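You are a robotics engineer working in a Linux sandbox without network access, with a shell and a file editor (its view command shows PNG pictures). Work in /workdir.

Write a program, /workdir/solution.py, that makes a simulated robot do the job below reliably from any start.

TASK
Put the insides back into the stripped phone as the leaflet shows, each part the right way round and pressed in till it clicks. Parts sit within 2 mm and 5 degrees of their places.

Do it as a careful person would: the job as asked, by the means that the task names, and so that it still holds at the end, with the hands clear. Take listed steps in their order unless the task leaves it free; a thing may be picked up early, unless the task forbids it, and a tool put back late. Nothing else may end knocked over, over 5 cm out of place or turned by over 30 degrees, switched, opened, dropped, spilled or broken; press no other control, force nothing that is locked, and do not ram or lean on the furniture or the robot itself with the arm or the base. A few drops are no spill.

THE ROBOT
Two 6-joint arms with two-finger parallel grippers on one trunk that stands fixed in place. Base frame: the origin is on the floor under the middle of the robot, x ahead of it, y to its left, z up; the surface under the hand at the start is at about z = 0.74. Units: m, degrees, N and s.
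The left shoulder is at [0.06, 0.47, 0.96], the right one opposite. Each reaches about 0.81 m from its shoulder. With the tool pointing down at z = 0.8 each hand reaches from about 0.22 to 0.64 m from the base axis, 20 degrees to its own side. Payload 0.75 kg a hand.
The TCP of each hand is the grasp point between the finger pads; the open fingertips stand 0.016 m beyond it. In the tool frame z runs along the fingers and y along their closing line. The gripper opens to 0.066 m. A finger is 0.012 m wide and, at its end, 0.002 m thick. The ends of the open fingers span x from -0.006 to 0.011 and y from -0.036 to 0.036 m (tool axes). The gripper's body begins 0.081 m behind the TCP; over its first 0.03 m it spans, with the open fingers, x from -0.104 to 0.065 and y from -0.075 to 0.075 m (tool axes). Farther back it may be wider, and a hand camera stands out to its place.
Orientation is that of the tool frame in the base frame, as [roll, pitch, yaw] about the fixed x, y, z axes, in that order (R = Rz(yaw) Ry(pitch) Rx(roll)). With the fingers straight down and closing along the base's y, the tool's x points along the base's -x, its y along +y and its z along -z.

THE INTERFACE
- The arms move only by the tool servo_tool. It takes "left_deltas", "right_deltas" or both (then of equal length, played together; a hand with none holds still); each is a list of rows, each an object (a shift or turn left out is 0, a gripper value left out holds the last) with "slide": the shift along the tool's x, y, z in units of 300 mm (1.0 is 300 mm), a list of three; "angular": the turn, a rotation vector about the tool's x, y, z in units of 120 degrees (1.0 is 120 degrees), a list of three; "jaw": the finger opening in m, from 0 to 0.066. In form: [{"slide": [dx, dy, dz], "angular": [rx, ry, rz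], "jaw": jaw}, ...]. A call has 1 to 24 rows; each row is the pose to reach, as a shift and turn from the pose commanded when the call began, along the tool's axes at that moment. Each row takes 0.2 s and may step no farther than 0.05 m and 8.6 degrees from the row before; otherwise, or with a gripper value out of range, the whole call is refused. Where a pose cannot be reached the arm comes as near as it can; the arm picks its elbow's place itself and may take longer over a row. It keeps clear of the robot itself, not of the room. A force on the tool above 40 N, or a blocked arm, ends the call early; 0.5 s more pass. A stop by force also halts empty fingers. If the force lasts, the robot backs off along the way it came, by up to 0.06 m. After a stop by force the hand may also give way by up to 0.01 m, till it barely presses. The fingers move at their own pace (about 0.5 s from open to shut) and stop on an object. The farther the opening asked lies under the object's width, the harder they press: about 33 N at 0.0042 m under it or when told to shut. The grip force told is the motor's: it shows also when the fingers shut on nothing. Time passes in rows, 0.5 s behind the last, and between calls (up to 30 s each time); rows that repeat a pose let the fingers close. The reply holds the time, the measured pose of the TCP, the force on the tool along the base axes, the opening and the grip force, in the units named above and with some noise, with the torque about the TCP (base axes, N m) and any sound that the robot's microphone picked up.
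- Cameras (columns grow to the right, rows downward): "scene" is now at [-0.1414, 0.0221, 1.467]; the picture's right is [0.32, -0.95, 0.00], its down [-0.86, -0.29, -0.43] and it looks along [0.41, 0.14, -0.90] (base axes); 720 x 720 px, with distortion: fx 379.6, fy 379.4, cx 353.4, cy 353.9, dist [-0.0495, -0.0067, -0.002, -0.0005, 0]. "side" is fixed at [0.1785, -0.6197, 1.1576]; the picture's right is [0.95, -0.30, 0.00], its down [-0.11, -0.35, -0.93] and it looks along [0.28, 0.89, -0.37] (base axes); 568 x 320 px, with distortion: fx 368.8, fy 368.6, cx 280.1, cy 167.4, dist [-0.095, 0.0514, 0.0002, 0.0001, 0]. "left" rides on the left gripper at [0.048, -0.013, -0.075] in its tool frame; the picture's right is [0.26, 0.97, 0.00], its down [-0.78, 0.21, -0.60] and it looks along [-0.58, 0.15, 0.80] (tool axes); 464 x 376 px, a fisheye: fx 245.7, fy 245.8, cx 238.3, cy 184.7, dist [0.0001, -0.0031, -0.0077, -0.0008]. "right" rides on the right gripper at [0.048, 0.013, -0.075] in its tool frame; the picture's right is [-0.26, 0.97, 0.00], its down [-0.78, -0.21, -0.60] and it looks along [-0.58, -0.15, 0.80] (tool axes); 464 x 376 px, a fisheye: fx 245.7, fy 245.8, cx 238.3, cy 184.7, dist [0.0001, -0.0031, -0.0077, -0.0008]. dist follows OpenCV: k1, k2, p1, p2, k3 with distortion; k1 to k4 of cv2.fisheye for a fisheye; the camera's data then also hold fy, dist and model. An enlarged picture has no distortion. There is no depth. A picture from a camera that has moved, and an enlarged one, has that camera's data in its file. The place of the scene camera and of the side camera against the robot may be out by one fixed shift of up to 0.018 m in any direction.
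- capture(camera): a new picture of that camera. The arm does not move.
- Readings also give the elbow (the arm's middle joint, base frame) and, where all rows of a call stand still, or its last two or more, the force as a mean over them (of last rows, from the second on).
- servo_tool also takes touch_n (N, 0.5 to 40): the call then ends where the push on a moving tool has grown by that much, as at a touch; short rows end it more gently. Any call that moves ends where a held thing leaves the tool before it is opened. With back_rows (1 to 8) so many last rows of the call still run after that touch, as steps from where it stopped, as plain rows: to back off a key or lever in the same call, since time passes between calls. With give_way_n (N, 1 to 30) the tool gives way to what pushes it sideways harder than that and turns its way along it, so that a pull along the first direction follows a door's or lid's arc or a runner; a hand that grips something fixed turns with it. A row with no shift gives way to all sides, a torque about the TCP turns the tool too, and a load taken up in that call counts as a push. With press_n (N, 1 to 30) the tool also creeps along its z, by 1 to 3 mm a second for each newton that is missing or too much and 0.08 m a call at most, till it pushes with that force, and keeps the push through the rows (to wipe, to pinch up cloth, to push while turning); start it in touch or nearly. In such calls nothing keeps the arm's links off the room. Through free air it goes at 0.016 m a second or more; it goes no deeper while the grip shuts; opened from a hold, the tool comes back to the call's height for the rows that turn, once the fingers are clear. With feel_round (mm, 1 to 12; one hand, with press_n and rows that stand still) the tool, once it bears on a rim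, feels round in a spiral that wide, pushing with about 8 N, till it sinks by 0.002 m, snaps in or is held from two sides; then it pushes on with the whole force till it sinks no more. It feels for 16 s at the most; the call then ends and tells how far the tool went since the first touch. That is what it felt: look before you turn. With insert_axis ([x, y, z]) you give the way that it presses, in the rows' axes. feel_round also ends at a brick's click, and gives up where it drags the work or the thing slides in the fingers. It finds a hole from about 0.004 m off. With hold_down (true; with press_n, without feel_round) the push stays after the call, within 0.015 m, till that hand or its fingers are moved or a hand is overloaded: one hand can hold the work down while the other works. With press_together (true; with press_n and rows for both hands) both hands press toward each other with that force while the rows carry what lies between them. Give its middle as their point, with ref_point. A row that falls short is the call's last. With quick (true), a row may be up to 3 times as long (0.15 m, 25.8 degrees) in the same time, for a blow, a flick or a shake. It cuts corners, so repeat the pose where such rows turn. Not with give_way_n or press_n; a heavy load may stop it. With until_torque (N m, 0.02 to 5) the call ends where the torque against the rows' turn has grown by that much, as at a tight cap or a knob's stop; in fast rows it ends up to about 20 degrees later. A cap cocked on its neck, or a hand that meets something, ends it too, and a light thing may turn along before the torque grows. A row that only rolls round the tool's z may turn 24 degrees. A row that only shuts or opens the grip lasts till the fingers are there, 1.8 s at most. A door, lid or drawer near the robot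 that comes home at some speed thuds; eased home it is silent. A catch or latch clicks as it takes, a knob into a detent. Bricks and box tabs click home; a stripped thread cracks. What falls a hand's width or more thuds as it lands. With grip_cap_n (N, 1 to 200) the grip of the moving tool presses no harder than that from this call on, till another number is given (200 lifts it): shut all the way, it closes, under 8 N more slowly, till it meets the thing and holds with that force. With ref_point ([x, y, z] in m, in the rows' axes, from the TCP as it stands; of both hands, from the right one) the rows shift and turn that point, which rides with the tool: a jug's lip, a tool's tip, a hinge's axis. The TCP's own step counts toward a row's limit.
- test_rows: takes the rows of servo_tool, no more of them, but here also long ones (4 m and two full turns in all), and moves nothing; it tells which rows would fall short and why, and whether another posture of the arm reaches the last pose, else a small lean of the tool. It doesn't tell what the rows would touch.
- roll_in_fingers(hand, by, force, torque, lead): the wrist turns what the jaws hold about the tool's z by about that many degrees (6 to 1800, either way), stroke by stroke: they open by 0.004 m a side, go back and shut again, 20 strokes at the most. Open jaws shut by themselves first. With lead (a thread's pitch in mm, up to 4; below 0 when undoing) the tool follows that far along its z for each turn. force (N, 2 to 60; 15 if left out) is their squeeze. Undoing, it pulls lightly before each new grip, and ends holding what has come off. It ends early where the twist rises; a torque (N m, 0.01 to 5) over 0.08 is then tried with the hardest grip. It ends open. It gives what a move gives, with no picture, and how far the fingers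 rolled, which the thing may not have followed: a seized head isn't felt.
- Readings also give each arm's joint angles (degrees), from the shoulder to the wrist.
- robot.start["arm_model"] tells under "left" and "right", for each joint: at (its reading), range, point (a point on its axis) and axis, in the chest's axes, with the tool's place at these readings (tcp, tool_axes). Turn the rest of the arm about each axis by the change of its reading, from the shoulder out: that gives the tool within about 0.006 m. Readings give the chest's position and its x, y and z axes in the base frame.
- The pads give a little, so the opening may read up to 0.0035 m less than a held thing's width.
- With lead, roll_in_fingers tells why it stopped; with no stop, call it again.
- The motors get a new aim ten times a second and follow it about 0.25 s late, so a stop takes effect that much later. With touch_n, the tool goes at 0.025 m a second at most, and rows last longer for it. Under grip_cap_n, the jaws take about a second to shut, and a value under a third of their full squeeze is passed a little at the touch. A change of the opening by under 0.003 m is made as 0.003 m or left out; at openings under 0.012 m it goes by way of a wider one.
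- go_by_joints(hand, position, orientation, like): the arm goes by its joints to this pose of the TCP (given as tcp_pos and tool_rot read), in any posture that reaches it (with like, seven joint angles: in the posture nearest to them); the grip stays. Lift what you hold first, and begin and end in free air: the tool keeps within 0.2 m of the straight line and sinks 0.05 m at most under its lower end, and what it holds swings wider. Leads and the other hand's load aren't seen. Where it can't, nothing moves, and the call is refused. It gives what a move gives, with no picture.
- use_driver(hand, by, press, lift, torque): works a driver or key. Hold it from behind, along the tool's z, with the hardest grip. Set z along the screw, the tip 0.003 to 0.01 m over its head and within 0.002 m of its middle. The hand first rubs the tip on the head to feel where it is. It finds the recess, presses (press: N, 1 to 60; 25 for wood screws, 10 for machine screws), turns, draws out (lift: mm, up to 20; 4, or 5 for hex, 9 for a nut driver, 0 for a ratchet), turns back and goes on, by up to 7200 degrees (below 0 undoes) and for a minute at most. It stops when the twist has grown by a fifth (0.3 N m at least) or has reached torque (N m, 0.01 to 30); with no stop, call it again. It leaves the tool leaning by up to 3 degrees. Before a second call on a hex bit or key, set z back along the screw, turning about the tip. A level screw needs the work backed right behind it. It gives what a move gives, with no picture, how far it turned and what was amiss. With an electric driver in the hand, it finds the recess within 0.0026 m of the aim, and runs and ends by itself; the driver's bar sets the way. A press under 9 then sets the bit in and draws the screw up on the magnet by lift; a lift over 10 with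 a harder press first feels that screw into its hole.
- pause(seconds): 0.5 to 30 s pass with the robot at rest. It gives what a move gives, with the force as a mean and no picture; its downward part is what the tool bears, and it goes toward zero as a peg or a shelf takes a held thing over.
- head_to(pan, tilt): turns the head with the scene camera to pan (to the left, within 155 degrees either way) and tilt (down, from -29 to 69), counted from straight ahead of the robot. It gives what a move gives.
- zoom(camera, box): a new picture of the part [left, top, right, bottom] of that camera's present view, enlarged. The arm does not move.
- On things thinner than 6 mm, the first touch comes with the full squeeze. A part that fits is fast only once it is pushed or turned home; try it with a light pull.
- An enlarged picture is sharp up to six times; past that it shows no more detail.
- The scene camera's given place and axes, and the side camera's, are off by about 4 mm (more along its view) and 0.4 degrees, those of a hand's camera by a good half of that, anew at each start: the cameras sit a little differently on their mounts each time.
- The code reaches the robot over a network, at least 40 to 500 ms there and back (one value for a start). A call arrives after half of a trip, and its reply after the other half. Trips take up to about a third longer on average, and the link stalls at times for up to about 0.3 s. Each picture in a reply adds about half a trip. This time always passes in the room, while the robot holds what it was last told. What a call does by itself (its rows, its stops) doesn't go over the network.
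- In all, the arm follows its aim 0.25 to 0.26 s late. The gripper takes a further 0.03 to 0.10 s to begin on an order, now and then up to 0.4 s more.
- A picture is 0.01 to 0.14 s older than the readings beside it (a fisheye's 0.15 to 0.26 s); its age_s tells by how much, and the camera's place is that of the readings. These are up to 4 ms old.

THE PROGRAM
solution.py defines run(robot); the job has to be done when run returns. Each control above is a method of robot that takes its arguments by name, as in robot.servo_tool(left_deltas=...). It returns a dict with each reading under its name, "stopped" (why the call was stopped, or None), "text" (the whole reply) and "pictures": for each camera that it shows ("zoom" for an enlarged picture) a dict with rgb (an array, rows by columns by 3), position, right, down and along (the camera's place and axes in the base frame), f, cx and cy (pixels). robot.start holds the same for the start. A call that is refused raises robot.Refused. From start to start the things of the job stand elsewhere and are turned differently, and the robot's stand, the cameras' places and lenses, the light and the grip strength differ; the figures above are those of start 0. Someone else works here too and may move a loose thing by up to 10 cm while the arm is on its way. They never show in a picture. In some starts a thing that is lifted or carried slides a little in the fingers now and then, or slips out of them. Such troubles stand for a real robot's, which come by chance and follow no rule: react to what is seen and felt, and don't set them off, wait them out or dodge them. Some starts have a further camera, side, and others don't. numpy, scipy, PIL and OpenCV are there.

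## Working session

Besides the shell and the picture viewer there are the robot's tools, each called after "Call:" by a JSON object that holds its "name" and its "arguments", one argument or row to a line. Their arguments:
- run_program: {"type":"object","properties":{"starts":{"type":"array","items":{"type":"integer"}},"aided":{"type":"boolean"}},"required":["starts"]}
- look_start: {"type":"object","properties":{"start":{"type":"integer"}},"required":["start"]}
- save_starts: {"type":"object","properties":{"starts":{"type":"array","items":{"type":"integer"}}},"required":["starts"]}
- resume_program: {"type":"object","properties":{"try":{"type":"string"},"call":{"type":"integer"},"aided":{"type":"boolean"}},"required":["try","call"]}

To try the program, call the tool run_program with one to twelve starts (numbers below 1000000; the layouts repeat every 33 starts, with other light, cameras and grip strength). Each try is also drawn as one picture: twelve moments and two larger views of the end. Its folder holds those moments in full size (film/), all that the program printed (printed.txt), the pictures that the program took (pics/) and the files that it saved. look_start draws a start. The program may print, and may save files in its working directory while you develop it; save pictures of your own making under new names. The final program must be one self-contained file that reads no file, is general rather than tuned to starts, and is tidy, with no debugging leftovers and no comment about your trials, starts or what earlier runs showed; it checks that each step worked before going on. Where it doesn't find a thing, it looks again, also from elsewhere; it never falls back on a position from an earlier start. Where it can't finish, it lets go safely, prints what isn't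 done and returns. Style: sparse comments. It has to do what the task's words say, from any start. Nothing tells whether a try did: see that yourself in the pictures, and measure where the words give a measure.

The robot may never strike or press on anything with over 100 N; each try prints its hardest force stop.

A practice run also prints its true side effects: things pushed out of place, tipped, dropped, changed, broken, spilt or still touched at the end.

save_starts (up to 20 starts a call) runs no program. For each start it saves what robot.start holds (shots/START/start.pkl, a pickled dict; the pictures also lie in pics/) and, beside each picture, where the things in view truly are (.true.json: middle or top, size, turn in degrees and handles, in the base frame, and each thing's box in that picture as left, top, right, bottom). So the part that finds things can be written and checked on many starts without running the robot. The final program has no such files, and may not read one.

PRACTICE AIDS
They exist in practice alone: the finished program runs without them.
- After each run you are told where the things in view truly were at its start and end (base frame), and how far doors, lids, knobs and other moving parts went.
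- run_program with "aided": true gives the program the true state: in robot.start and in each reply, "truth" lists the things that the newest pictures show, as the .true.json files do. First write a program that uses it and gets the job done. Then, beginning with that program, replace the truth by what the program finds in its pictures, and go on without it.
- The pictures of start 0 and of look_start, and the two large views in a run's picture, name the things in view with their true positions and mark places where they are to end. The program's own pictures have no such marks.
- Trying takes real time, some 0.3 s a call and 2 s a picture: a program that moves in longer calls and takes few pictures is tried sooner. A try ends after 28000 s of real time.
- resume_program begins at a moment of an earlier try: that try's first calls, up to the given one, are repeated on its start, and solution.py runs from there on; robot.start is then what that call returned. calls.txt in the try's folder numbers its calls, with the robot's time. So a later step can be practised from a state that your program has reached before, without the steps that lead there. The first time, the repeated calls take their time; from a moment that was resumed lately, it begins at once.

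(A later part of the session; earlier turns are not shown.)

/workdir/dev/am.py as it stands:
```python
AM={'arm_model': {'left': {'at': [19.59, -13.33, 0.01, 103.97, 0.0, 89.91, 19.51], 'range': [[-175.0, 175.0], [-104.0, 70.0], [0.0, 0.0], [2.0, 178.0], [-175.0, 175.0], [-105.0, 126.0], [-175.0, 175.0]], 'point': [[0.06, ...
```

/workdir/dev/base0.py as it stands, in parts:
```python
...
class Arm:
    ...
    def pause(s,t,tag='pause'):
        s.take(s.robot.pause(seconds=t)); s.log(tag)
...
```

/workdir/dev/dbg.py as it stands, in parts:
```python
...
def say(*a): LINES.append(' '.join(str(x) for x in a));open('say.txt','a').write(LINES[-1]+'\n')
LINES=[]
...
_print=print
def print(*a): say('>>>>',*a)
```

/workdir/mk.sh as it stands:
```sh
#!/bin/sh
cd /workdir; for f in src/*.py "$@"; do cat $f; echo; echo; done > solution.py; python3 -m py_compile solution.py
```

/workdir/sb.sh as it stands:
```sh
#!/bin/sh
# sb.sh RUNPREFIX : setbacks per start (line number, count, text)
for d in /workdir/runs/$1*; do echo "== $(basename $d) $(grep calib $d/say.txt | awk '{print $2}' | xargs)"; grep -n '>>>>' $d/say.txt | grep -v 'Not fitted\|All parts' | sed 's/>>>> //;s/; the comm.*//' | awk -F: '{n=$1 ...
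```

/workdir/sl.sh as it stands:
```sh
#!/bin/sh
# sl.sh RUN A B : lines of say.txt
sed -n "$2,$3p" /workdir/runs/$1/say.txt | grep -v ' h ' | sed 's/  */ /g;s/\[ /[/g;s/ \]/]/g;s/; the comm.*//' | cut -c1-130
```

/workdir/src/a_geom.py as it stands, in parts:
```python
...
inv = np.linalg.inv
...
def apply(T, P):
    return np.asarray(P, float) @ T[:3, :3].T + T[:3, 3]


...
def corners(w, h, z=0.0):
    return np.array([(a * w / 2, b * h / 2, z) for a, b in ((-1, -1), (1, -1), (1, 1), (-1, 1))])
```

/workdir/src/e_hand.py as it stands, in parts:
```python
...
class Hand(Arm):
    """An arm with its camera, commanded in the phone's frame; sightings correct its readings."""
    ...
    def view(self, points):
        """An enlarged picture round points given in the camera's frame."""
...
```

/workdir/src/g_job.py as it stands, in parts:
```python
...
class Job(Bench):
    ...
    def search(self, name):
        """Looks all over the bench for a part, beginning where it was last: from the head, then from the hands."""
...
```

Call:
{"name": "run_program", "arguments": {
  "starts": [63,55,58,40]
}}

```text
start 63: the program ran to its end; ended at 1827 s after 1795 calls; force stops 0; side effects: none; picture: runs/036_start63/film.png
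truly, at the start (base frame, m): main board middle [0.543, 0.317, 0.748], turned -88.0 degrees; charging board middle [0.582, -0.034, 0.748], turned -84.0 degrees; earpiece middle [0.539, 0.403, 0.748], turned -88.0 degrees; main camera middle [0.463, 0.305, 0.749], turned -88.0 degrees; wide camera middle [0.46, 0.395, 0.749], turned -88.0 degrees; zoom camera middle [0.461, 0.35, 0.749], turned 2.0 degrees; loudspeaker middle [0.503, -0.046, 0.748], turned -84.0 degrees; vibration motor middle [0.508, -0.091, 0.748], turned 6.0 degrees; phone battery middle [0.591, -0.108, 0.748], turned -84.0 degrees; board shield middle [0.623, 0.321, 0.747], turned -88.0 degrees; speaker cover middle [0.513, -0.135, 0.747], turned -84.0 degrees; charging coil middle [0.62, 0.391, 0.747], turned -88.0 degrees; short parts rest middle [0.553, -0.086, 0.739], turned -84.0 degrees; stripped phone frame middle [0.562, 0.133, 0.757], turned -88.0 degrees; long parts rest middle [0.541, 0.353, 0.739], turned -88.0 degrees; green lead middle [0.447, -0.301, 0.735]
truly, at the end (base frame, m): main board middle [0.55, 0.178, 0.758], turned -88.0 degrees; charging board middle [0.563, 0.066, 0.758], turned -88.0 degrees; earpiece middle [0.559, 0.202, 0.758], turned -87.0 degrees; front camera middle [0.536, 0.201, 0.758], turned -87.0 degrees; main camera middle [0.583, 0.199, 0.759], turned -88.0 degrees; wide camera middle [0.584, 0.183, 0.759], turned -87.0 degrees; zoom camera middle [0.584, 0.169, 0.759], turned -88.0 degrees; loudspeaker middle [0.548, 0.08, 0.758], turned -88.0 degrees; vibration motor middle [0.582, 0.081, 0.758], turned -88.0 degrees; phone battery middle [0.561, 0.124, 0.758], turned -88.0 degrees; board shield middle [0.55, 0.178, 0.76], turned -88.0 degrees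; speaker cover middle [0.563, 0.074, 0.76], turned -88.0 degrees; charging coil middle [0.561, 0.124, 0.761], turned -87.0 degrees; yellow lead middle [0.452, -0.446, 0.735]; green lead middle [0.447, -0.301, 0.735]; yellow wide plug middle [0.565, -0.487, 0.737], turned -88.0 degrees
>>>> All parts have clicked in. setbacks 3 real 1316

start 55: the program ran to its end; ended at 1915 s after 2037 calls; force stops 0; side effects: none; picture: runs/036_start55/film.png
truly, at the start (base frame, m): main board middle [0.59, 0.295, 0.75], turned -83.0 degrees; charging board middle [0.622, -0.04, 0.75], turned -87.0 degrees; earpiece middle [0.579, 0.381, 0.751], turned -83.0 degrees; front camera middle [0.584, 0.345, 0.751], turned -83.0 degrees; main camera middle [0.511, 0.277, 0.752], turned -83.0 degrees; wide camera middle [0.5, 0.366, 0.752], turned -83.0 degrees; zoom camera middle [0.506, 0.321, 0.752], turned 7.0 degrees; loudspeaker middle [0.543, -0.047, 0.75], turned -87.0 degrees; vibration motor middle [0.545, -0.091, 0.75], turned 3.0 degrees; phone battery middle [0.626, -0.113, 0.75], turned -87.0 degrees; board shield middle [0.669, 0.305, 0.749], turned -83.0 degrees; speaker cover middle [0.547, -0.135, 0.749], turned -87.0 degrees; charging coil middle [0.661, 0.374, 0.749], turned -83.0 degrees; long parts rest middle [0.585, 0.331, 0.742], turned -83.0 degrees; stripped phone frame middle [0.603, 0.133, 0.759], turned -87.0 degrees; short parts rest middle [0.59, -0.089, 0.742], turned -87.0 degrees
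truly, at the end (base frame, m): main board middle [0.59, 0.177, 0.76], turned -88.0 degrees; charging board middle [0.605, 0.066, 0.76], turned -87.0 degrees; earpiece middle [0.599, 0.201, 0.761], turned -89.0 degrees; front camera middle [0.576, 0.2, 0.761], turned -87.0 degrees; main camera middle [0.623, 0.199, 0.762], turned -88.0 degrees; wide camera middle [0.624, 0.183, 0.762], turned -88.0 degrees; zoom camera middle [0.624, 0.169, 0.762], turned -87.0 degrees; loudspeaker middle [0.589, 0.079, 0.76], turned -87.0 degrees; vibration motor middle [0.623, 0.081, 0.76], turned -88.0 degrees; phone battery middle [0.602, 0.123, 0.76], turned -88.0 degrees; board shield middle [0.59, 0.177, 0.763], turned -87.0 degrees; speaker cover middle [0.604, 0.073, 0.763], turned -87.0 degrees; charging coil middle [0.602, 0.123, 0.764], turned -89.0 degrees; yellow lead middle [0.501, -0.448, 0.737]; green lead middle [0.494, -0.303, 0.737]; yellow wide plug middle [0.614, -0.488, 0.74], turned -87.0 degrees
>>>> All parts have clicked in. setbacks 4 real 1431

start 58: the program ran to its end; ended at 3585 s after 3615 calls; force stops 0; side effects: none; picture: runs/036_start58/film.png
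truly, at the start (base frame, m): main board middle [0.54, 0.229, 0.753], turned -89.0 degrees; charging board middle [0.512, -0.113, 0.753], turned -94.0 degrees; earpiece middle [0.539, 0.315, 0.754], turned -89.0 degrees; front camera middle [0.54, 0.279, 0.754], turned -89.0 degrees; main camera middle [0.46, 0.219, 0.755], turned -89.0 degrees; wide camera middle [0.459, 0.309, 0.755], turned -89.0 degrees; zoom camera middle [0.46, 0.264, 0.755], turned 1.0 degrees; loudspeaker middle [0.432, -0.11, 0.753], turned -94.0 degrees; vibration motor middle [0.428, -0.155, 0.753], turned -4.0 degrees; phone battery middle [0.506, -0.187, 0.753], turned -94.0 degrees; board shield middle [0.62, 0.23, 0.752], turned -89.0 degrees; speaker cover middle [0.425, -0.199, 0.752], turned -94.0 degrees; charging coil middle [0.619, 0.3, 0.752], turned -89.0 degrees; long parts rest middle [0.54, 0.265, 0.745], turned -89.0 degrees; stripped phone frame middle [0.532, 0.061, 0.762], turned -94.0 degrees; short parts rest middle [0.473, -0.158, 0.745], turned -94.0 degrees
truly, at the end (base frame, m): main board middle [0.527, 0.087, 0.765], turned -88.0 degrees; charging board middle [0.542, -0.024, 0.77], turned -87.0 degrees; earpiece middle [0.537, 0.111, 0.765], turned -87.0 degrees; front camera middle [0.514, 0.11, 0.765], turned -86.0 degrees; main camera middle [0.56, 0.109, 0.767], turned -87.0 degrees; wide camera middle [0.561, 0.093, 0.767], turned -87.0 degrees; zoom camera middle [0.562, 0.079, 0.768], turned -86.0 degrees; loudspeaker middle [0.526, -0.011, 0.769], turned -87.0 degrees; vibration motor middle [0.56, -0.009, 0.77], turned -87.0 degrees; phone battery middle [0.539, 0.034, 0.768], turned -87.0 degrees; board shield middle [0.62, 0.23, 0.752],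 turned -89.0 degrees; speaker cover middle [0.542, -0.008, 0.772], turned -87.0 degrees; charging coil middle [0.539, 0.034, 0.771], turned -87.0 degrees; yellow lead middle [0.358, -0.502, 0.741]; green lead middle [0.37, -0.357, 0.741]; yellow slim plug middle [0.472, -0.466, 0.742], turned -94.0 degrees
>>>> Not fitted: speaker cover, board shield. setbacks 30 real 3114

start 40: the program ran to its end; ended at 4936 s after 2954 calls; force stops 0; side effects: none; picture: runs/036_start40/film.png
truly, at the start (base frame, m): main board middle [0.54, 0.303, 0.751], turned -79.0 degrees; charging board middle [0.565, -0.018, 0.751], turned -97.0 degrees; earpiece middle [0.524, 0.387, 0.751], turned -79.0 degrees; front camera middle [0.531, 0.352, 0.751], turned -79.0 degrees; main camera middle [0.463, 0.279, 0.752], turned -79.0 degrees; wide camera middle [0.446, 0.367, 0.752], turned -79.0 degrees; zoom camera middle [0.455, 0.323, 0.752], turned 11.0 degrees; loudspeaker middle [0.485, -0.011, 0.751], turned -97.0 degrees; vibration motor middle [0.479, -0.055, 0.751], turned -7.0 degrees; phone battery middle [0.555, -0.091, 0.751], turned -97.0 degrees; board shield middle [0.619, 0.317, 0.75], turned -79.0 degrees; speaker cover middle [0.473, -0.099, 0.75], turned -97.0 degrees; charging coil middle [0.606, 0.386, 0.75], turned -79.0 degrees; short parts rest middle [0.524, -0.061, 0.742], turned -97.0 degrees; long parts rest middle [0.533, 0.338, 0.742], turned -79.0 degrees; stripped phone frame middle [0.564, 0.135, 0.76], turned -88.0 degrees
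truly, at the end (base frame, m): main board middle [0.554, 0.18, 0.761], turned -88.0 degrees; charging board middle [0.568, 0.068, 0.761], turned -88.0 degrees; earpiece middle [0.524, 0.387, 0.751], turned -79.0 degrees; front camera middle [0.613, 0.254, 0.738], turned -105.0 degrees; main camera middle [0.463, 0.279, 0.752], turned -79.0 degrees; wide camera middle [0.446, 0.367, 0.752], turned -79.0 degrees; zoom camera middle [0.455, 0.323, 0.752], turned 11.0 degrees; loudspeaker middle [0.485, -0.011, 0.751], turned -97.0 degrees; vibration motor middle [0.479, -0.055, 0.751], turned -7.0 degrees; phone battery middle [0.555, -0.091, 0.751], turned -97.0 degrees; board shield middle [0.619, 0.317, 0.75], turned -79.0 degrees; speaker cover middle [0.473, -0.099, 0.75], turned -97.0 degrees; charging coil middle [0.606, 0.386, 0.75], turned -79.0 degrees; yellow lead middle [0.458, -0.445, 0.738]; green lead middle [0.452, -0.299, 0.738]; yellow wide plug middle [0.571, -0.485, 0.74], turned -88.0 degrees
>>>> Not fitted: front camera, earpiece, main camera, wide camera, zoom camera, vibration  setbacks 27 real 4651
```

```bash
cd /workdir && cp -r src bak/src036 && cp dev/dbg.py bak/dbg036.py; ./sb.sh 036
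```

```text
== 036_start40 0.92 0.88
122 x1  front camera  it lies beside its seat
145 x1  front camera  it isn't where it was
203 x25  front camera  out of reach
== 036_start55 0.88 0.78
70 x1  charging board  out of reach
282 x1  vibration motor  it lies beside its seat
333 x1  loudspeaker  it isn't where it was
474 x1  speaker cover  it has to be taken another way
== 036_start58 0.9 0.93
180 x1  main camera  it lies beside its seat
189 x2  main camera  the fingers aren't round it
307 x1  vibration motor  it lies beside its seat
456 x2  speaker cover  it lies beside its seat
491 x7  speaker cover  the fingers aren't round it
552 x1  speaker cover  it has to be taken another way
560 x16  speaker cover  the fingers aren't round it
== 036_start63 0.94 0.82
297 x1  loudspeaker  stopped (left hand)  the held thing left the tool
320 x1  loudspeaker  the fingers aren't round it
407 x1  charging coil  it lies beside its seat
```

View /workdir/runs/036_start58/film.png

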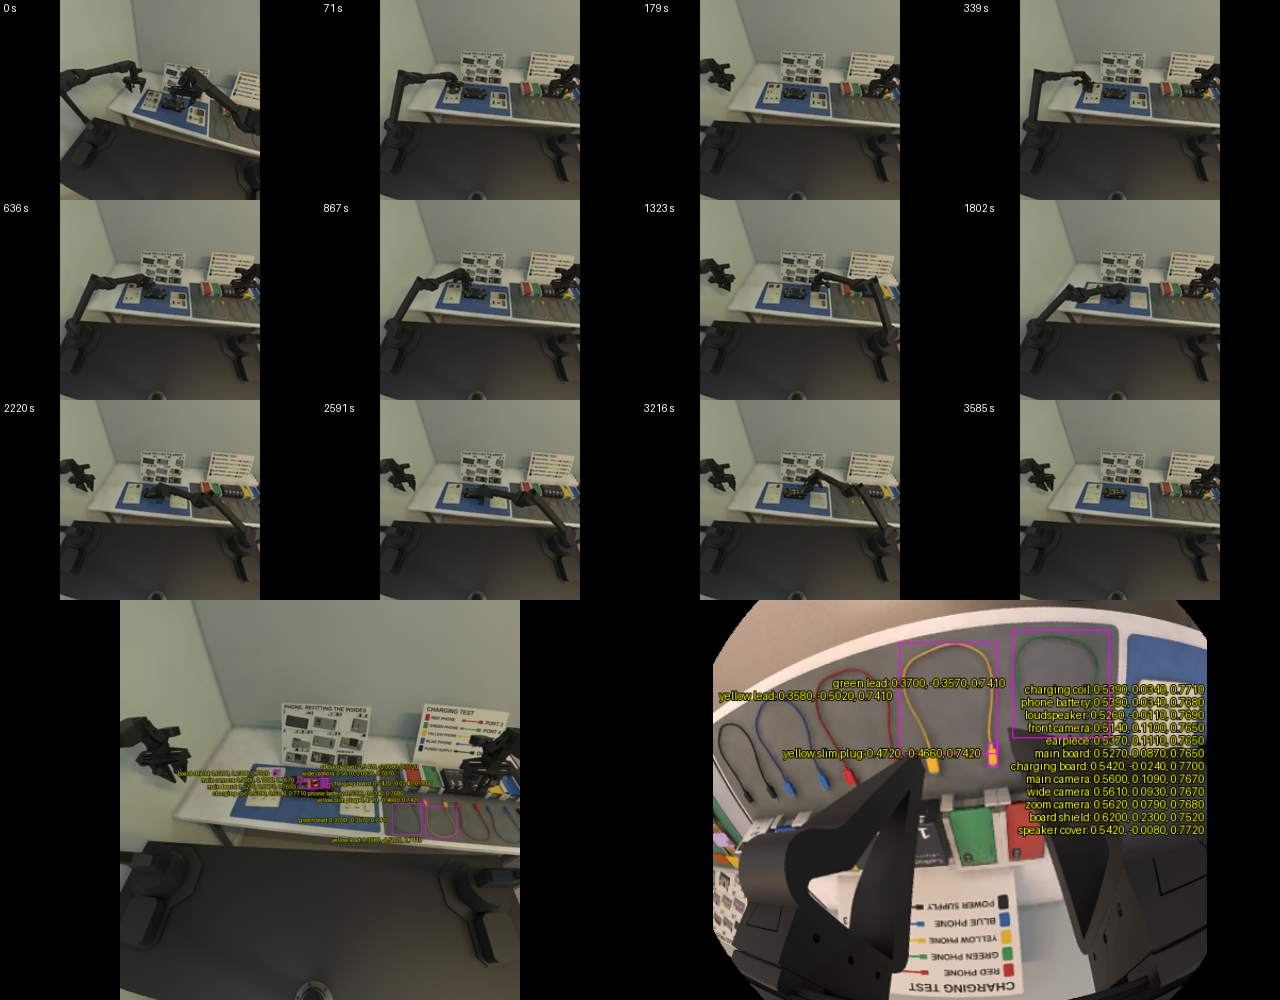

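```bash
cd /workdir && ./sl.sh 036_start58 420 565
```

```text
 v301 l chargi r2 s0.59 [0.01 0.03 -0.01 -0.17 0.24 -0.19]
 v302 l frame r2 s0.82 [-0.06 -0.16 0.03 -0.01 0.11 -0.04]
 grip 45.8 3.9
 == released [-0.25 -0.09 -1.5 0. 0. -0.09] call 1786
 PRESS
 v304 l phone r7 s0.78 [0.58 -0.32 0.17 0.06 0.15 -0.11]
 v305 l frame r2 s0.81 [0.48 -0.13 0.19 -0.33 -0.07 -0.]
 v307 l chargi r4 s0.57 [0.04 -0.15 0.01 0.13 -0.12 0.]
 F [0.6 -0.2 2.4] at [-0.15 0.25 0.78]
 F [3.5 -3.3 10.1] at [-0.13 0.23 0.39]
 F [0.2 -0.2 14.1] at [-0.04 0.36 -0.1]
 F [0.5 -0.6 15.9] at [-0.05 0.46 -0.21]
 F [1.8 -2. 16.6] at [-0.05 0.46 -0.2]
 F [2.6 -2.7 18.7] at [-0.17 0.35 -0.32]
 !! call 1808 t 1523.3 ['heard: snap'] 0.0
 F [6.5 -7.1 21.] at [-0.38 0.47 -1.11]
 F [-4.7 3.8 0.9] at [-0.96 -0.59 -0.33]
## PICK speaker cover r yaw0 lean30 sk0 ti0 off3 h-2.0 gap10 cost1.4 to [60. 0. 10.] call 1811 real 1141
 v308 r short r15 s0.95 [-0.88 0.36 0.51 -0.16 0.03 -0.02]
 v309 r speake r12 s0.90 [-1.2 -0.43 0.88 0.04 -0.01 -0.05]
 v310 r speake r4 s0.86 [-0.17 -0.23 -0.62 0.1 0. -0.03]
 v311 r speake r2 s0.85 [-0.03 -0.01 0.01 -0.05 0.06 0.02]
 v312 r speake r2 s0.79 [-0.07 0.12 0.02 -0.13 0.11 0.06]
 grip 55.4 12.7
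 held [0.05 -0.36 -0.01 -0.49 0.49 0.71] call 1843
 v313 r phone r7 s0.72 [0.02 -0.42 -0.06 0.22 0.12 -0.14]
 v314 r speake r2 s0.78 [-0.09 0.13 0.01 0.09 0.68 -0.35]
 v315 r frame r2 s0.76 [-0.04 -0.08 0.36 -0.16 -0.25 0.12]
 v317 r speake r2 s0.82 [0.05 -0.05 0. -0.07 0.24 0.13]
 v318 r frame r2 s0.80 [0.37 -0.1 -0.09 -0.1 -0.04 -0.01]
 grip 55.7 3.1
 == released [-0.04 0.31 -1.5 0. 0. 0.47] call 1867
 PRESS
 v320 r phone r7 s0.74 [0.26 -0.42 -0.6 0.3 0.19 -0.15]
 v321 r frame r2 s0.82 [0.26 -0.09 0.44 -0.15 -0.24 0.01]
 v323 r speake r4 s0.80 [-0.84 0.02 0.01 0.07 -0.12 10.58]
>>>> speaker cover: it lies beside its seat
## PICK speaker cover r yaw0 lean35 sk0 ti0 off6 h-1.2 gap5 G cost5.1 to [60. 0. 10.] call 1878 real 1216
 v324 r phone r7 s0.68 [0.19 -0.5 -0.09 0.17 0.04 0.05]
 v325 r speake r12 s0.86 [0.2 -0.2 0.93 0.01 0. 0.01]
 v326 r speake r4 s0.88 [0. 0.21 -0.27 -0.05 0.02 -0.02]
 v327 r speake r2 s0.79 [0.01 -0.15 0.02 -0.13 0.39 0.06]
 feel [61.29 0.56 8.39]
 v328 r speake r2 s0.81 [-0.05 0.03 0.02 -0.14 0.31 0.02]
 grip 55.4 13.4
 held [1.23 -0.34 0.86 -0.08 0.19 0.32] call 1911
 v329 r phone r7 s0.55 [-0.8 0.82 1.89 -0.19 -0.63 0.12]
 v330 r speake r2 s0.86 [-0.67 0. 0.01 -0.05 0.59 -0.01]
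 v331 r frame r2 s0.63 [0.64 1.84 4.78 -0.11 -1.81 0.66]
 v333 r speake r2 s0.77 [0.19 -0.03 0.01 0.03 1.23 -0.02]
 v334 r frame r2 s0.84 [1.32 -0.12 0.31 0.02 -0.3 -0.56]
 v336 r speake r2 s0.86 [-0.02 0.03 0.01 0.07 0.67 -0.]
 v337 r frame r2 s0.66 [1.45 -1.99 0.25 0.53 -0.11 -0.26]
 v339 r speake r2 s0.85 [0.01 0.01 0.01 -0.07 0.06 0.02]
 v340 r frame r2 s0.57 [0.41 -0.4 0.08 0.31 -0.04 -0.]
 grip 55.7 3.4
 == released [-0.33 0.41 -1.5 0. 0. 0.19] call 1965
 PRESS
 v342 r phone r7 s0.51 [7.64 0.09 3.41 -0.37 -1.07 -0.1]
 surprise 97
 v343 r short r15 s0.87 [1.07 -0.8 -0.62 -0.25 -0.14 0.]
 v344 r frame r2 s0.55 [-0.79 -0.48 4.63 0.46 -2.08 -0.26]
 v346 r speake r4 s0.78 [3.35 0.64 -0.03 -0.18 0.23 -0.14]
>>>> speaker cover: it lies beside its seat
## PICK speaker cover r yaw0 lean30 sk0 ti0 off6 h-2.0 gap5 G cost2.2 to [60. 0. 10.] call 1990 real 1294
 v347 r phone r7 s0.51 [-1.34 -0.07 4.18 -0.19 -1.76 -0.3]
 surprise 42
 v348 r speake r12 s0.91 [-0.05 -0.13 2.95 0.07 0.03 -0.18]
 v349 r speake r4 s0.89 [0.19 0. 0.11 0.05 0.06 -0.02]
 settle 46 False [0.02 -0.42 -2.11 -0.54 -0.33 0.72]
 v350 r speake r2 s0.85 [-1.59 -0.21 0.04 -0.51 0.33 -0.35]
>>>> speaker cover: the fingers aren't round it
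## PICK speaker cover l yaw270 lean30 sk0 ti0 off11 h-2.0 gap10 cost1.8 to [60. 0. 10.] call 2052 real 1336
 v351 l phone r7 s0.42 [1.37 0.58 0.14 -0.12 0.36 0.16]
 v352 l short r15 s0.64 [-0.48 -0.58 0.48 -0.09 0.2 0.04]
 v353 l speake r12 s0.90 [0.01 -1.83 1.58 -0.27 -0.08 -0.56]
 v354 l speake r4 s0.89 [0.02 0.13 0.22 -0.29 -0.12 -0.04]
 settle 46 False [-0.61 -0.55 -2.5 -0.82 0. 0.9]
 v355 l speake r2 s0.63 [1.27 1.45 -0.01 0.14 0.17 0.8]
>>>> speaker cover: the fingers aren't round it
## PICK speaker cover r yaw0 lean30 sk0 ti0 off6 h-2.0 gap10 cost2.6 to [60. 0. 10.] call 2126 real 1379
 v356 r phone r7 s0.53 [1.57 2.05 2.58 -0.25 -0.57 0.25]
 surprise 15
 v357 r speake r12 s0.91 [-0.66 1.82 -2.31 0.18 -0.03 0.3]
 v358 r speake r4 s0.90 [0.12 -0.27 -0.1 0.2 -0.01 -0.01]
 v359 r speake r2 s0.48 [0.25 -0.56 0. -0.11 0.02 -0.14]
 v360 r speake r6 s0.91 [0.26 0.23 2.6 0.62 -0.28 -0.04]
 feel [64.13 1.03 13.47]
 settle 46 False [0.72 -0.35 -2.05 -0.46 -0.61 0.43]
 v361 r speake r2 s0.88 [-0.1 -0.06 0.03 -0.57 0.23 -0.37]
>>>> speaker cover: the fingers aren't round it
## PICK speaker cover l yaw180 lean35 sk0 ti0 off6 h-2.1 gap10 G cost2.8 to [60. 0. 10.] call 2209 real 1434
 v362 l phone r7 s0.50 [2.36 0.11 4.51 0.82 -0.64 -0.3]
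 v363 l short r15 s0.94 [0.71 0.72 -0.07 -0.15 0.03 -0.05]
 v364 l speake r12 s0.92 [0.71 -0.31 2.18 0.15 -0.1 0.]
 v365 l speake r4 s0.91 [0.18 0. -0.39 0.12 -0.11 0.04]
 settle 46 False [-0.21 -0.49 -2.02 -0.4 0.29 -0.35]
 v366 l speake r2 s0.77 [0.69 -0.23 0.02 -0.22 -0.43 0.23]
>>>> speaker cover: the fingers aren't round it
## PICK speaker cover r yaw270 lean35 sk0 ti0 off11 h-2.1 gap10 cost2.8 to [60. 0. 10.] call 2286 real 1480
 v367 r phone r8 s0.48 [0.49 0.89 2.42 -0.61 -1.24 0.1]
 v368 r short r15 s0.57 [-0.15 -0.97 -0.25 0.04 -0.05 -0.03]
 v369 r speake r12 s0.87 [0.49 -0.37 -1.06 0.06 -0.01 -0.38]
 v370 r speake r4 s0.88 [-0.03 -0.06 -0.07 0.11 -0.07 -0.03]
 settle 46 False [0.89 -0.36 -2.71 0.09 -0.71 -0.45]
 v371 r speake r2 s0.87 [-1.9 0.61 -0. 0.1 -0.11 0.26]
>>>> speaker cover: the fingers aren't round it
## PICK speaker cover l yaw270 lean30 sk0 ti0 off11 h-2.0 gap10 cost2.7 to [60. 0. 10.] call 2374 real 1528
 v372 l phone r7 s0.45 [1.65 1.27 3.7 -0.34 -0.74 0.24]
 v373 l short r15 s0.63 [-0.42 -0.63 0.73 -0.05 0.18 0.07]
 v374 l speake r12 s0.88 [-0.22 0.22 1.16 -0.08 0. -0.07]
 v375 l speake r4 s0.86 [-0.05 0.1 -0.01 -0.01 0.01 0.02]
 settle 46 False [-0.46 -0.68 -2.8 -0.35 -0.2 0.51]
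 v376 l speake r2 s0.89 [0.06 0.85 -0.02 -0.17 0.13 0.29]
>>>> speaker cover: the fingers aren't round it
## PICK speaker cover r yaw0 lean30 sk0 ti0 off6 h-2.0 gap10 cost3.6 to [60. 0. 10.] call 2456 real 1597
 v377 r phone r7 s0.51 [-0.37 1.72 2.26 -0.25 -0.85 0.38]
 v378 r speake r12 s0.91 [-0.98 -0.68 -2.04 0.14 0.05 0.09]
 v379 r speake r4 s0.89 [0.17 -0.05 -0.31 0.12 0.11 -0.02]
 v380 r speake r2 s0.52 [-0.08 -0.44 0.01 -0.24 0.06 0.67]
 v381 r speake r6 s0.89 [0.24 0.19 2.11 0.32 0.63 -0.05]
 feel [63.05 2.45 12.13]
 settle 46 False [0.14 -0.12 -2.02 -0.58 -0.62 1.01]
 v382 r speake r2 s0.85 [0.95 -0.46 0.03 -0.51 0.27 -0.31]
>>>> speaker cover: the fingers aren't round it
## PICK speaker cover r yaw270 lean30 sk0 ti0 off22 h-2.0 gap10 G cost4.3 to [60. 0. 10.] call 2542 real 1688
 v383 r phone r8 s0.50 [-0.25 0.43 1.82 -0.31 -1.44 0.03]
 v384 r short r15 s0.85 [-3.45 -4.77 6.99 0.05 0.09 0.01]
 surprise 25
 v385 r speake r12 s0.87 [0.77 -1.12 -1.58 0.09 -0.03 0.1]
 v386 r speake r4 s0.88 [0.37 -0.04 -0.08 0.14 -0.09 -0.02]
 v387 r speake r2 s0.87 [0. -0.03 0.02 0.48 0.1 -0.04]
>>>> speaker cover: it has to be taken another way
## PICK speaker cover l yaw180 lean40 sk0 ti0 off0 h-2.2 gap5 G cost4.4 to [60. 0. 10.] call 2565 real 1735
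 v388 l phone r7 s0.51 [6.84 -0.08 4.73 0.74 -1.14 -0.33]
 surprise 40
 v389 l speake r12 s0.90 [-4.84 0.51 2.7 -0.05 -0.03 0.08]
 v390 l speake r4 s0.91 [0.34 0. -0.06 -0.08 -0.07 0.05]
 feel [63.39 1.19 14.11]
 v391 l speake r2 s0.65 [1.56 0.85 0.01 0.14 -0.13 1.07]
>>>> speaker cover: the fingers aren't round it
## PICK speaker cover l yaw270 lean30 sk0 ti0 off11 h-2.0 gap10 G cost3.8 to [60. 0. 10.] call 2601 real 1785
 v392 l phone r7 s0.34 [5.03 5.25 -0.45 -0.3 0.03 1.4]
 v393 l short r15 s0.61 [-0.62 -0.34 0.54 0. 0.17 0.05]
 v394 l speake r12 s0.90 [3.68 1.8 2.75 0.02 -0.02 -0.28]
 v395 l speake r4 s0.86 [-0.25 -0.33 -0.32 0.1 -0.04 0.01]
```

```bash
cd /workdir && cat > tmp/rel.py <<'EOF'
import glob,re,sys
def vec(l): return [float(x) for x in l[l.index('[')+1:l.index(']')].split()]
for d in sorted(glob.glob('/workdir/runs/'+sys.argv[1]+'*')):
    print('==',d[-2:]);st=0
    for i,l in enumerate(open(d+'/say.txt')):
        if l.startswith('## PICK'): pick=re.sub(r' cost.*','',l[8:].strip());st=0;n=0
        if ' frame ' in l and st==0: n+=1
        if 'released' in l: r=vec(l);st=1;call=l.split()[-1]
        if 'PRESS' in l and st==1: st=2
        if st==2 and re.search(r' r4 s',l) and 'phone' not in l:
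            v=vec(l);st=3
            if len(sys.argv)<3 or max(abs(v[0]),abs(v[1]),abs(v[5])/4)>.75: print(f'{i+1} c{call} {pick:62s} n{n} {r[0]:.1f} {r[1]:.1f} {r[5]:.1f} -> {v[0]:.1f} {v[1]:.1f} {v[5]:.1f}',l.split()[4])
EOF
python3 tmp/rel.py 036
```

```text
== 40
68 c123 main board l yaw270 lean10 sk0 ti0 off0 h-0.4 gap10            n8 0.2 -0.2 0.1 -> -0.4 -0.0 -0.1 r4
95 c212 charging board l yaw270 lean35 sk8 ti0 off10 h-0.9 gap10       n2 0.1 -0.2 -0.1 -> 0.1 -0.2 -0.3 s0.66
121 c318 front camera l yaw0 lean10 sk0 ti0 off0 h1.0 gap10             n3 -0.0 -0.1 -0.1 -> -0.6 -1.8 0.4 s0.60
== 55
58 c116 main board l yaw270 lean10 sk0 ti0 off0 h-0.4 gap10            n3 -0.2 0.1 -0.2 -> 0.1 -0.2 -0.3 r4
107 c366 charging board l yaw270 lean35 sk0 ti0 off10 h0.1 gap10 G      n3 -0.1 -0.1 -0.2 -> 0.0 -0.2 -0.7 s0.68
135 c493 front camera l yaw180 lean10 sk0 ti0 off0 h0.3 gap10           n3 -0.1 0.1 0.1 -> 0.0 0.1 -0.2 s0.72
160 c582 earpiece l yaw270 lean10 sk0 ti0 off0 h2.1 gap10               n3 -0.2 -0.0 -0.1 -> -0.3 -0.0 -1.4 s0.66
187 c683 main camera l yaw270 lean15 sk0 ti0 off3 h2.7 gap10            n4 0.0 0.0 -0.1 -> -0.1 -0.4 -1.0 r4
211 c795 wide camera l yaw270 lean15 sk0 ti0 off3 h2.9 gap10            n2 -0.0 0.2 -0.1 -> 0.5 -0.2 -1.9 r4
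237 c878 zoom camera l yaw270 lean20 sk0 ti0 off3 h2.9 gap10            n3 -0.1 0.1 -0.1 -> 0.0 -0.1 0.0 r4
281 c1130 vibration motor l yaw270 lean35 sk2 ti0 off6 h0.8 gap10 G      n4 -0.0 0.2 -0.1 -> 0.4 0.0 -12.3 s0.87
302 c1230 vibration motor l yaw270 lean35 sk0 ti2 off6 h1.7 gap2 G       n2 -0.2 -0.1 0.1 -> -0.2 -0.1 -0.3 s0.88
371 c1420 loudspeaker l yaw270 lean25 sk0 ti0 off6 h0.8 gap10            n4 -0.1 0.0 0.3 -> -0.1 0.1 0.2 s0.79
421 c1615 battery l yaw180 lean30 sk0 ti0 off0 h0.3 gap8 G               n4 0.2 0.1 -0.2 -> 0.0 -0.1 -0.2 s0.84
448 c1688 charging coil l yaw270 lean20 sk0 ti0 off8 h-1.7 gap10         n3 0.3 0.6 -0.1 -> -0.2 0.2 -1.2 s0.62
495 c1905 speaker cover l yaw270 lean40 sk0 ti0 off11 h-2.2 gap10        n3 -0.1 0.5 0.5 -> -0.5 -0.1 0.3 s0.87
528 c2003 board shield l yaw270 lean15 sk0 ti0 off0 h-1.7 gap10          n5 -0.3 0.1 -0.5 -> 0.5 -0.2 -0.0 s0.86
== 58
62 c166 main board l yaw270 lean10 sk0 ti0 off0 h-0.4 gap10            n4 -0.1 0.1 -0.1 -> 0.2 -0.0 -0.1 r4
96 c330 charging board r yaw0 lean30 sk0 ti0 off0 h-0.8 gap10          n3 -0.1 0.0 -0.1 -> -0.2 -0.2 -0.3 s0.83
122 c476 front camera l yaw180 lean10 sk0 ti0 off0 h0.3 gap10           n3 0.1 0.1 -0.0 -> 0.2 0.2 1.8 s0.64
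152 c587 earpiece l yaw180 lean10 sk0 ti0 off0 h1.5 gap10               n5 -0.0 0.2 0.1 -> -0.1 -0.1 0.9 s0.73
178 c698 main camera l yaw270 lean10 sk0 ti0 off2 h2.7 gap10            n3 0.1 -0.1 -0.1 -> 1.6 0.3 -4.7 r4
231 c899 main camera l yaw270 lean10 sk0 ti0 off2 h2.9 gap10 G          n8 0.3 0.2 -0.1 -> 0.0 -0.5 0.2 r4
260 c1047 wide camera l yaw180 lean20 sk0 ti0 off0 h2.7 gap10            n4 -0.0 -0.2 0.0 -> 0.1 -0.3 1.4 r4
283 c1136 zoom camera l yaw270 lean15 sk0 ti0 off2 h2.9 gap10            n2 0.0 0.0 -0.0 -> 0.0 -0.1 0.7 r4
306 c1235 vibration motor r yaw0 lean35 sk0 ti2 off0 h0.4 gap10          n2 0.1 0.2 0.1 -> -0.8 2.4 3.2 s0.84
328 c1347 vibration motor l yaw270 lean30 sk2 ti0 off0 h2.3 gap10 G      n2 0.1 0.2 0.4 -> 0.5 -0.1 1.2 s0.80
363 c1531 loudspeaker r yaw0 lean25 sk0 ti0 off0 h0.8 gap10              n4 -0.0 0.1 0.2 -> -0.1 0.4 1.4 s0.72
401 c1708 battery l yaw180 lean20 sk0 ti0 off0 h0.3 gap8 G               n2 -0.1 -0.1 0.1 -> 0.3 -0.3 -0.2 s0.77
427 c1786 charging coil l yaw270 lean20 sk0 ti0 off0 h-1.7 gap10         n2 -0.2 -0.1 -0.1 -> 0.0 -0.1 0.0 s0.57
455 c1867 speaker cover r yaw0 lean30 sk0 ti0 off3 h-2.0 gap10           n2 -0.0 0.3 0.5 -> -0.8 0.0 10.6 s0.80
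482 c1965 speaker cover r yaw0 lean35 sk0 ti0 off6 h-1.2 gap5 G          n4 -0.3 0.4 0.2 -> 3.4 0.6 -0.1 s0.78
== 63
65 c155 main board l yaw270 lean10 sk0 ti0 off0 h-0.4 gap10            n6 0.2 0.1 0.0 -> 0.2 -0.0 0.1 r4
108 c344 charging board l yaw270 lean20 sk0 ti0 off10 h0.1 gap10 G      n2 -0.1 0.2 -0.4 -> -0.1 0.1 -0.8 s0.75
138 c451 front camera l yaw180 lean10 sk0 ti0 off0 h0.3 gap10           n5 -0.0 -0.1 0.0 -> -0.0 0.2 0.2 s0.69
167 c531 earpiece l yaw180 lean10 sk0 ti0 off0 h1.5 gap10               n3 0.1 0.1 -0.4 -> 0.1 -0.5 2.4 s0.74
189 c606 main camera l yaw270 lean10 sk0 ti0 off0 h2.7 gap10            n2 0.1 0.1 -0.3 -> 0.2 -0.2 -0.2 r4
217 c706 wide camera l yaw180 lean10 sk0 ti0 off0 h2.7 gap10            n4 0.1 -0.0 -0.0 -> 0.1 0.0 1.6 r4
244 c842 zoom camera l yaw270 lean10 sk0 ti0 off0 h2.9 gap10            n3 0.1 -0.1 0.1 -> 0.1 -0.1 0.1 r4
283 c992 vibration motor l yaw270 lean25 sk0 ti0 off3 h0.7 gap10 G      n2 -0.1 0.2 0.0 -> -0.1 0.1 0.1 s0.81
341 c1198 loudspeaker l yaw270 lean20 sk0 ti0 off6 h1.9 gap10 G          n3 0.2 0.0 0.1 -> 0.1 -0.1 -0.1 s0.83
381 c1361 battery l yaw180 lean15 sk0 ti0 off0 h0.3 gap8 G               n2 -0.1 -0.1 -0.1 -> 0.3 -0.0 -0.1 s0.79
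406 c1431 charging coil l yaw270 lean20 sk0 ti0 off8 h-1.7 gap10         n2 -0.2 0.3 -0.3 -> -0.4 -0.1 -4.1 s0.55
430 c1514 charging coil l yaw270 lean15 sk0 ti0 off0 h-0.9 gap10 G       n2 -0.2 -0.4 0.3 -> -0.4 -0.1 0.6 s0.57
472 c1681 speaker cover l yaw270 lean30 sk0 ti0 off0 h-2.0 gap10         n2 0.1 -0.2 -0.1 -> -0.5 -0.1 -0.1 s0.82
499 c1759 board shield l yaw270 lean10 sk0 ti0 off0 h-1.7 gap10          n2 -0.1 -0.2 0.2 -> -0.0 -0.2 0.2 s0.81
```

```bash
cd /workdir && sed -n 308,322p runs/036_start40/calls.txt | cut -c1-220; ./sl.sh 036_start40 108 150; cat dev/am.py | cut -c1-200; cat dev/e14.py | head -30
```

```text
308 294.5 s go_by_joints
309 295.4 s go_by_joints
310 296.3 s go_by_joints
311 297.4 s pause
312 297.6 s zoom
313 297.9 s zoom
314 298.1 s zoom
315 299.3 s servo_tool
316 300.4 s servo_tool
317 301.3 s go_by_joints
318 302.2 s go_by_joints
319 303.1 s go_by_joints
320 304.4 s servo_tool
321 305.6 s pause
322 305.7 s zoom
 v71 l phone r8 s0.79 [-0.43 0.09 0.33 0.04 0.08 -0.05]
 v72 l front r2 s0.61 [-0.19 -0. 0.01 0.25 0.36 -0.54]
 v73 l frame r2 s0.78 [-0.04 0.16 0.33 0.01 0.11 -0.05]
 settle 25 True [0.02 0.02 0.01 -0.6 0.4 0.12]
 v75 l front r2 s0.60 [-0.02 0. 0.01 0.22 0.17 0.]
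 v76 l frame r2 s0.79 [-0.49 -0.95 0.02 -0.01 0.02 0.07]
 v78 l front r2 s0.60 [-0. 0.02 0.01 0.2 0.04 0.03]
 v79 l frame r2 s0.79 [-0.02 0.1 0.09 0. 0.02 0.12]
 grip 15.7 4.5
 == released [-0.02 -0.1 -1.5 0. 0. -0.15] call 318
 PRESS
 v81 l phone r7 s0.79 [-0.44 -0.8 -0.2 0.29 -0.06 0.06]
 v82 l frame r2 s0.84 [-0.28 -0.27 0.21 -0.2 0.19 -0.01]
 v84 l front r4 s0.60 [-0.58 -1.76 -0. -0.08 -0.06 0.41]
>>>> front camera: it lies beside its seat
## PICK front camera l yaw270 lean10 sk0 ti0 off1 h3.6 gap10 G cost24.9 to [-68. -22. 6.] call 330 real 273
 v85 l phone r7 s0.83 [-0.45 -1.05 -0.74 0.43 -0.29 0.13]
 v86 l front r12 s0.56 [-0.3 -0.69 0.96 -0.28 -0.04 -0.47]
 v87 l front r4 s0.56 [0.3 -0.07 -0.02 -0.39 0.12 0.02]
 v88 l front r2 s0.55 [-0.03 -0. -0. -0.37 0.08 -0.06]
 feel [-68.08 -22.91 7.69]
 v89 l front r2 s0.63 [0.06 1.65 -0.01 -0.31 0.2 -0.27]
 grip 10.4 13.4
 held [-0.94 0.62 0.64 -0.96 -0.08 0.03] call 358
 v90 l phone r7 s0.41 [0.42 6.6 3.84 0. 1.03 -3.02]
 v91 l long r15 s0.90 [0.53 -1.15 0.16 -0.07 0.07 -0.14]
 v92 l front r2 s0.17 [-0.37 -0.61 0.01 0.13 0.87 -0.83]
 v93 l front r6 s0.21 [-1.35 7.52 15.12 -6.49 -3.26 0.07]
 v94 l front r35 s0.17 [-0.82 2.02 4.8 0.35 -3.3 0.5]
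 v95 l front r10 s0.16 [-0.46 1.58 1.52 0.97 -3.41 1.15]
 v95 l front r10 s0.13 [5.36 5.09 -5.42 -17.64 -4.76 88.1]
 v95 l front r10 s0.17 [-0.67 1.32 5.8 3.67 -3.6 -0.8]
 v95 l front r10 s0.24 [1.03 3.21 4.1 -2.7 8.09 1.12]
 v95 l front r10 s0.33 [-1.24 15.72 5.11 4.07 -5.41 -177.38]
 v95 l front r10 s0.16 [5.84 4.73 -7.14 -12.19 -1.47 85.34]
 v95 l front r10 s0.16 [-0.63 1.1 7.77 -6.53 -1.93 177.67]
 v95 l front r10 s0.15 [-0.23 5.86 -1.82 -15.54 -11.74 -174.79]
>>>> front camera: it isn't where it was
AM={'arm_model': {'left': {'at': [19.59, -13.33, 0.01, 103.97, 0.0, 89.91, 19.51], 'range': [[-175.0, 175.0], [-104.0, 70.0], [0.0, 0.0], [2.0, 178.0], [-175.0, 175.0], [-105.0, 126.0], [-175.0, 175.0
def run(robot):
    robot.start.update(AM)
    A=Arm(robot,'left');R=560
    T=flat(60+R*.98,A.shoulder[1]*(1-R*.2/470),850,0)
    def cmd(aim,v):
        U=A.links(aim)[0]@inv(TIP);k={}
        if v is not None:
            like=A.angles.copy();like[JOINTS]=np.degrees(aim)+v;k=dict(like=like.tolist())
        r=robot.go_by_joints(hand='left',position=(U[:3,3]/1000).tolist(),orientation=Rotation.from_matrix(U[:3,:3]).as_euler('xyz',degrees=True).round(4).tolist(),**k)
        A.read(r);A.aim=aim;return r
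    way=np.array([1,1,-1,1,1,1]);D=np.radians([.5,2.6,1.3,1.0,.9,1.0])*way
    for v in ((0,)*6,None,(0,0,1,0,0,0),(0,-5,10,0,-5,0),(0,5,-10,0,5,0),(0,0,0,0,10,0),(15,)*6):
        for _ in range(2): A.step(A.solve(T)-A.q)
        a=A.solve(T)-np.radians([0,1.2,.25,0,.05,0])+way*BAND;Q=[]
        for k in range(8):
            cmd(a-D,v);r=cmd(a,v);A.read(robot.pause(seconds=.5));Q.append(np.degrees(A.q-a))
        say(v,np.mean(Q[1:],0),np.std(Q[1:],0))
        a=A.q-np.radians([0,1.2,.35,0,.05,0]);F=[];Q2=[]
        for k in range(24):
            cmd(a+np.radians([.06*k,0,0,0,0,0]),v);F.append(A.force[0]);Q2.append(np.degrees(A.q-A.aim))
        say('   ',np.round(F).astype(int),np.std(Q2[4:],0))
        LOG.append((v,Q,F,Q2))
    say(r['text'])
    save()
```

```bash
cd /workdir && cat > dev/e15.py <<'EOF'
def run(robot):
    robot.start.update(AM);robot.start.update(robot.pause(seconds=.5))
    robot.start['pictures']={h:robot.capture(camera=h)['pictures'][h] for h in ('left','right')}
    H=min((Hand(robot,h) for h in ('left','right')),key=lambda h:h.tip[2,3])
    H.view(apply(inv(H.mount),corners(H.width+20,H.width+20,-3)))
    say(H.hand,H.width,H.tip[:3,3],H.force);_print(LINES[-1])
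EOF
./mk.sh dev/dbg.py dev/am.py dev/e15.py
```

```text
(no output)
```

Call:
{"name": "resume_program", "arguments": {
  "try": "036_start40",
  "call": 315
}}

```text
start 40: the program ran to its end; ended at 301 s after 4 calls; force stops 0; side effects: ph selfie is still touched; picture: runs/037_start40/film.png
truly, at the start (base frame, m): main board middle [0.54, 0.303, 0.751], turned -79.0 degrees; charging board middle [0.565, -0.018, 0.751], turned -97.0 degrees; earpiece middle [0.524, 0.387, 0.751], turned -79.0 degrees; front camera middle [0.531, 0.352, 0.751], turned -79.0 degrees; main camera middle [0.463, 0.279, 0.752], turned -79.0 degrees; wide camera middle [0.446, 0.367, 0.752], turned -79.0 degrees; zoom camera middle [0.455, 0.323, 0.752], turned 11.0 degrees; loudspeaker middle [0.485, -0.011, 0.751], turned -97.0 degrees; vibration motor middle [0.479, -0.055, 0.751], turned -7.0 degrees; phone battery middle [0.555, -0.091, 0.751], turned -97.0 degrees; board shield middle [0.619, 0.317, 0.75], turned -79.0 degrees; speaker cover middle [0.473, -0.099, 0.75], turned -97.0 degrees; charging coil middle [0.606, 0.386, 0.75], turned -79.0 degrees; short parts rest middle [0.524, -0.061, 0.742], turned -97.0 degrees; long parts rest middle [0.533, 0.338, 0.742], turned -79.0 degrees; stripped phone frame middle [0.564, 0.135, 0.76], turned -88.0 degrees
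truly, at the end (base frame, m): main board middle [0.552, 0.18, 0.761], turned -88.0 degrees; charging board middle [0.566, 0.069, 0.761], turned -88.0 degrees; earpiece middle [0.524, 0.387, 0.751], turned -79.0 degrees; front camera middle [0.537, 0.204, 0.766], turned -88.0 degrees; main camera middle [0.463, 0.279, 0.752], turned -79.0 degrees; wide camera middle [0.446, 0.367, 0.752], turned -79.0 degrees; zoom camera middle [0.455, 0.323, 0.752], turned 11.0 degrees; loudspeaker middle [0.485, -0.011, 0.751], turned -97.0 degrees; vibration motor middle [0.479, -0.055, 0.751], turned -7.0 degrees; phone battery middle [0.555, -0.091, 0.751], turned -97.0 degrees; board shield middle [0.619, 0.317, 0.75], turned -79.0 degrees; speaker cover middle [0.473, -0.099, 0.75], turned -97.0 degrees; charging coil middle [0.606, 0.386, 0.75], turned -79.0 degrees; stripped phone frame middle [0.563, 0.136, 0.76], turned -88.0 degrees; long parts rest middle [0.533, 0.338, 0.742], turned -79.0 degrees; short parts rest middle [0.524, -0.061, 0.742], turned -97.0 degrees
left 15.7 [535.74 204.68 763.  ] [-2.8  2.  -0.8]
```

Call:
{"name": "resume_program", "arguments": {
  "try": "036_start40",
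  "call": 316
}}

```text
start 40: the program ran to its end; ended at 302 s after 4 calls; force stops 0; side effects: none; picture: runs/038_start40/film.png
truly, at the start (base frame, m): main board middle [0.54, 0.303, 0.751], turned -79.0 degrees; charging board middle [0.565, -0.018, 0.751], turned -97.0 degrees; earpiece middle [0.524, 0.387, 0.751], turned -79.0 degrees; front camera middle [0.531, 0.352, 0.751], turned -79.0 degrees; main camera middle [0.463, 0.279, 0.752], turned -79.0 degrees; wide camera middle [0.446, 0.367, 0.752], turned -79.0 degrees; zoom camera middle [0.455, 0.323, 0.752], turned 11.0 degrees; loudspeaker middle [0.485, -0.011, 0.751], turned -97.0 degrees; vibration motor middle [0.479, -0.055, 0.751], turned -7.0 degrees; phone battery middle [0.555, -0.091, 0.751], turned -97.0 degrees; board shield middle [0.619, 0.317, 0.75], turned -79.0 degrees; speaker cover middle [0.473, -0.099, 0.75], turned -97.0 degrees; charging coil middle [0.606, 0.386, 0.75], turned -79.0 degrees; short parts rest middle [0.524, -0.061, 0.742], turned -97.0 degrees; long parts rest middle [0.533, 0.338, 0.742], turned -79.0 degrees; stripped phone frame middle [0.564, 0.135, 0.76], turned -88.0 degrees
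truly, at the end (base frame, m): main board middle [0.552, 0.18, 0.761], turned -88.0 degrees; charging board middle [0.566, 0.069, 0.761], turned -88.0 degrees; earpiece middle [0.524, 0.387, 0.751], turned -79.0 degrees; front camera middle [0.537, 0.204, 0.763], turned -88.0 degrees; main camera middle [0.463, 0.279, 0.752], turned -79.0 degrees; wide camera middle [0.446, 0.367, 0.752], turned -79.0 degrees; zoom camera middle [0.455, 0.323, 0.752], turned 11.0 degrees; loudspeaker middle [0.485, -0.011, 0.751], turned -97.0 degrees; vibration motor middle [0.479, -0.055, 0.751], turned -7.0 degrees; phone battery middle [0.555, -0.091, 0.751], turned -97.0 degrees; board shield middle [0.619, 0.317, 0.75], turned -79.0 degrees; speaker cover middle [0.473, -0.099, 0.75], turned -97.0 degrees; charging coil middle [0.606, 0.386, 0.75], turned -79.0 degrees; stripped phone frame middle [0.563, 0.136, 0.76], turned -88.0 degrees; long parts rest middle [0.533, 0.338, 0.742], turned -79.0 degrees; short parts rest middle [0.524, -0.061, 0.742], turned -97.0 degrees
left 18.700000000000003 [536.54 204.68 763.41] [ 3.8 -1.9 -0.5]
```

Call:
{"name": "resume_program", "arguments": {
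  "try": "036_start40",
  "call": 317
}}

```text
start 40: the program ran to its end; ended at 303 s after 4 calls; force stops 0; side effects: none; picture: runs/039_start40/film.png
truly, at the start (base frame, m): main board middle [0.54, 0.303, 0.751], turned -79.0 degrees; charging board middle [0.565, -0.018, 0.751], turned -97.0 degrees; earpiece middle [0.524, 0.387, 0.751], turned -79.0 degrees; front camera middle [0.531, 0.352, 0.751], turned -79.0 degrees; main camera middle [0.463, 0.279, 0.752], turned -79.0 degrees; wide camera middle [0.446, 0.367, 0.752], turned -79.0 degrees; zoom camera middle [0.455, 0.323, 0.752], turned 11.0 degrees; loudspeaker middle [0.485, -0.011, 0.751], turned -97.0 degrees; vibration motor middle [0.479, -0.055, 0.751], turned -7.0 degrees; phone battery middle [0.555, -0.091, 0.751], turned -97.0 degrees; board shield middle [0.619, 0.317, 0.75], turned -79.0 degrees; speaker cover middle [0.473, -0.099, 0.75], turned -97.0 degrees; charging coil middle [0.606, 0.386, 0.75], turned -79.0 degrees; short parts rest middle [0.524, -0.061, 0.742], turned -97.0 degrees; long parts rest middle [0.533, 0.338, 0.742], turned -79.0 degrees; stripped phone frame middle [0.564, 0.135, 0.76], turned -88.0 degrees
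truly, at the end (base frame, m): main board middle [0.552, 0.18, 0.761], turned -88.0 degrees; charging board middle [0.566, 0.069, 0.761], turned -88.0 degrees; earpiece middle [0.524, 0.387, 0.751], turned -79.0 degrees; front camera middle [0.537, 0.204, 0.763], turned -88.0 degrees; main camera middle [0.463, 0.279, 0.752], turned -79.0 degrees; wide camera middle [0.446, 0.367, 0.752], turned -79.0 degrees; zoom camera middle [0.455, 0.323, 0.752], turned 11.0 degrees; loudspeaker middle [0.485, -0.011, 0.751], turned -97.0 degrees; vibration motor middle [0.479, -0.055, 0.751], turned -7.0 degrees; phone battery middle [0.555, -0.091, 0.751], turned -97.0 degrees; board shield middle [0.619, 0.317, 0.75], turned -79.0 degrees; speaker cover middle [0.473, -0.099, 0.75], turned -97.0 degrees; charging coil middle [0.606, 0.386, 0.75], turned -79.0 degrees; stripped phone frame middle [0.563, 0.136, 0.76], turned -88.0 degrees; long parts rest middle [0.533, 0.338, 0.742], turned -79.0 degrees; short parts rest middle [0.524, -0.061, 0.742], turned -97.0 degrees
left 18.700000000000003 [536.66 205.   763.52] [ 3.1 -1.2 -2.7]
```

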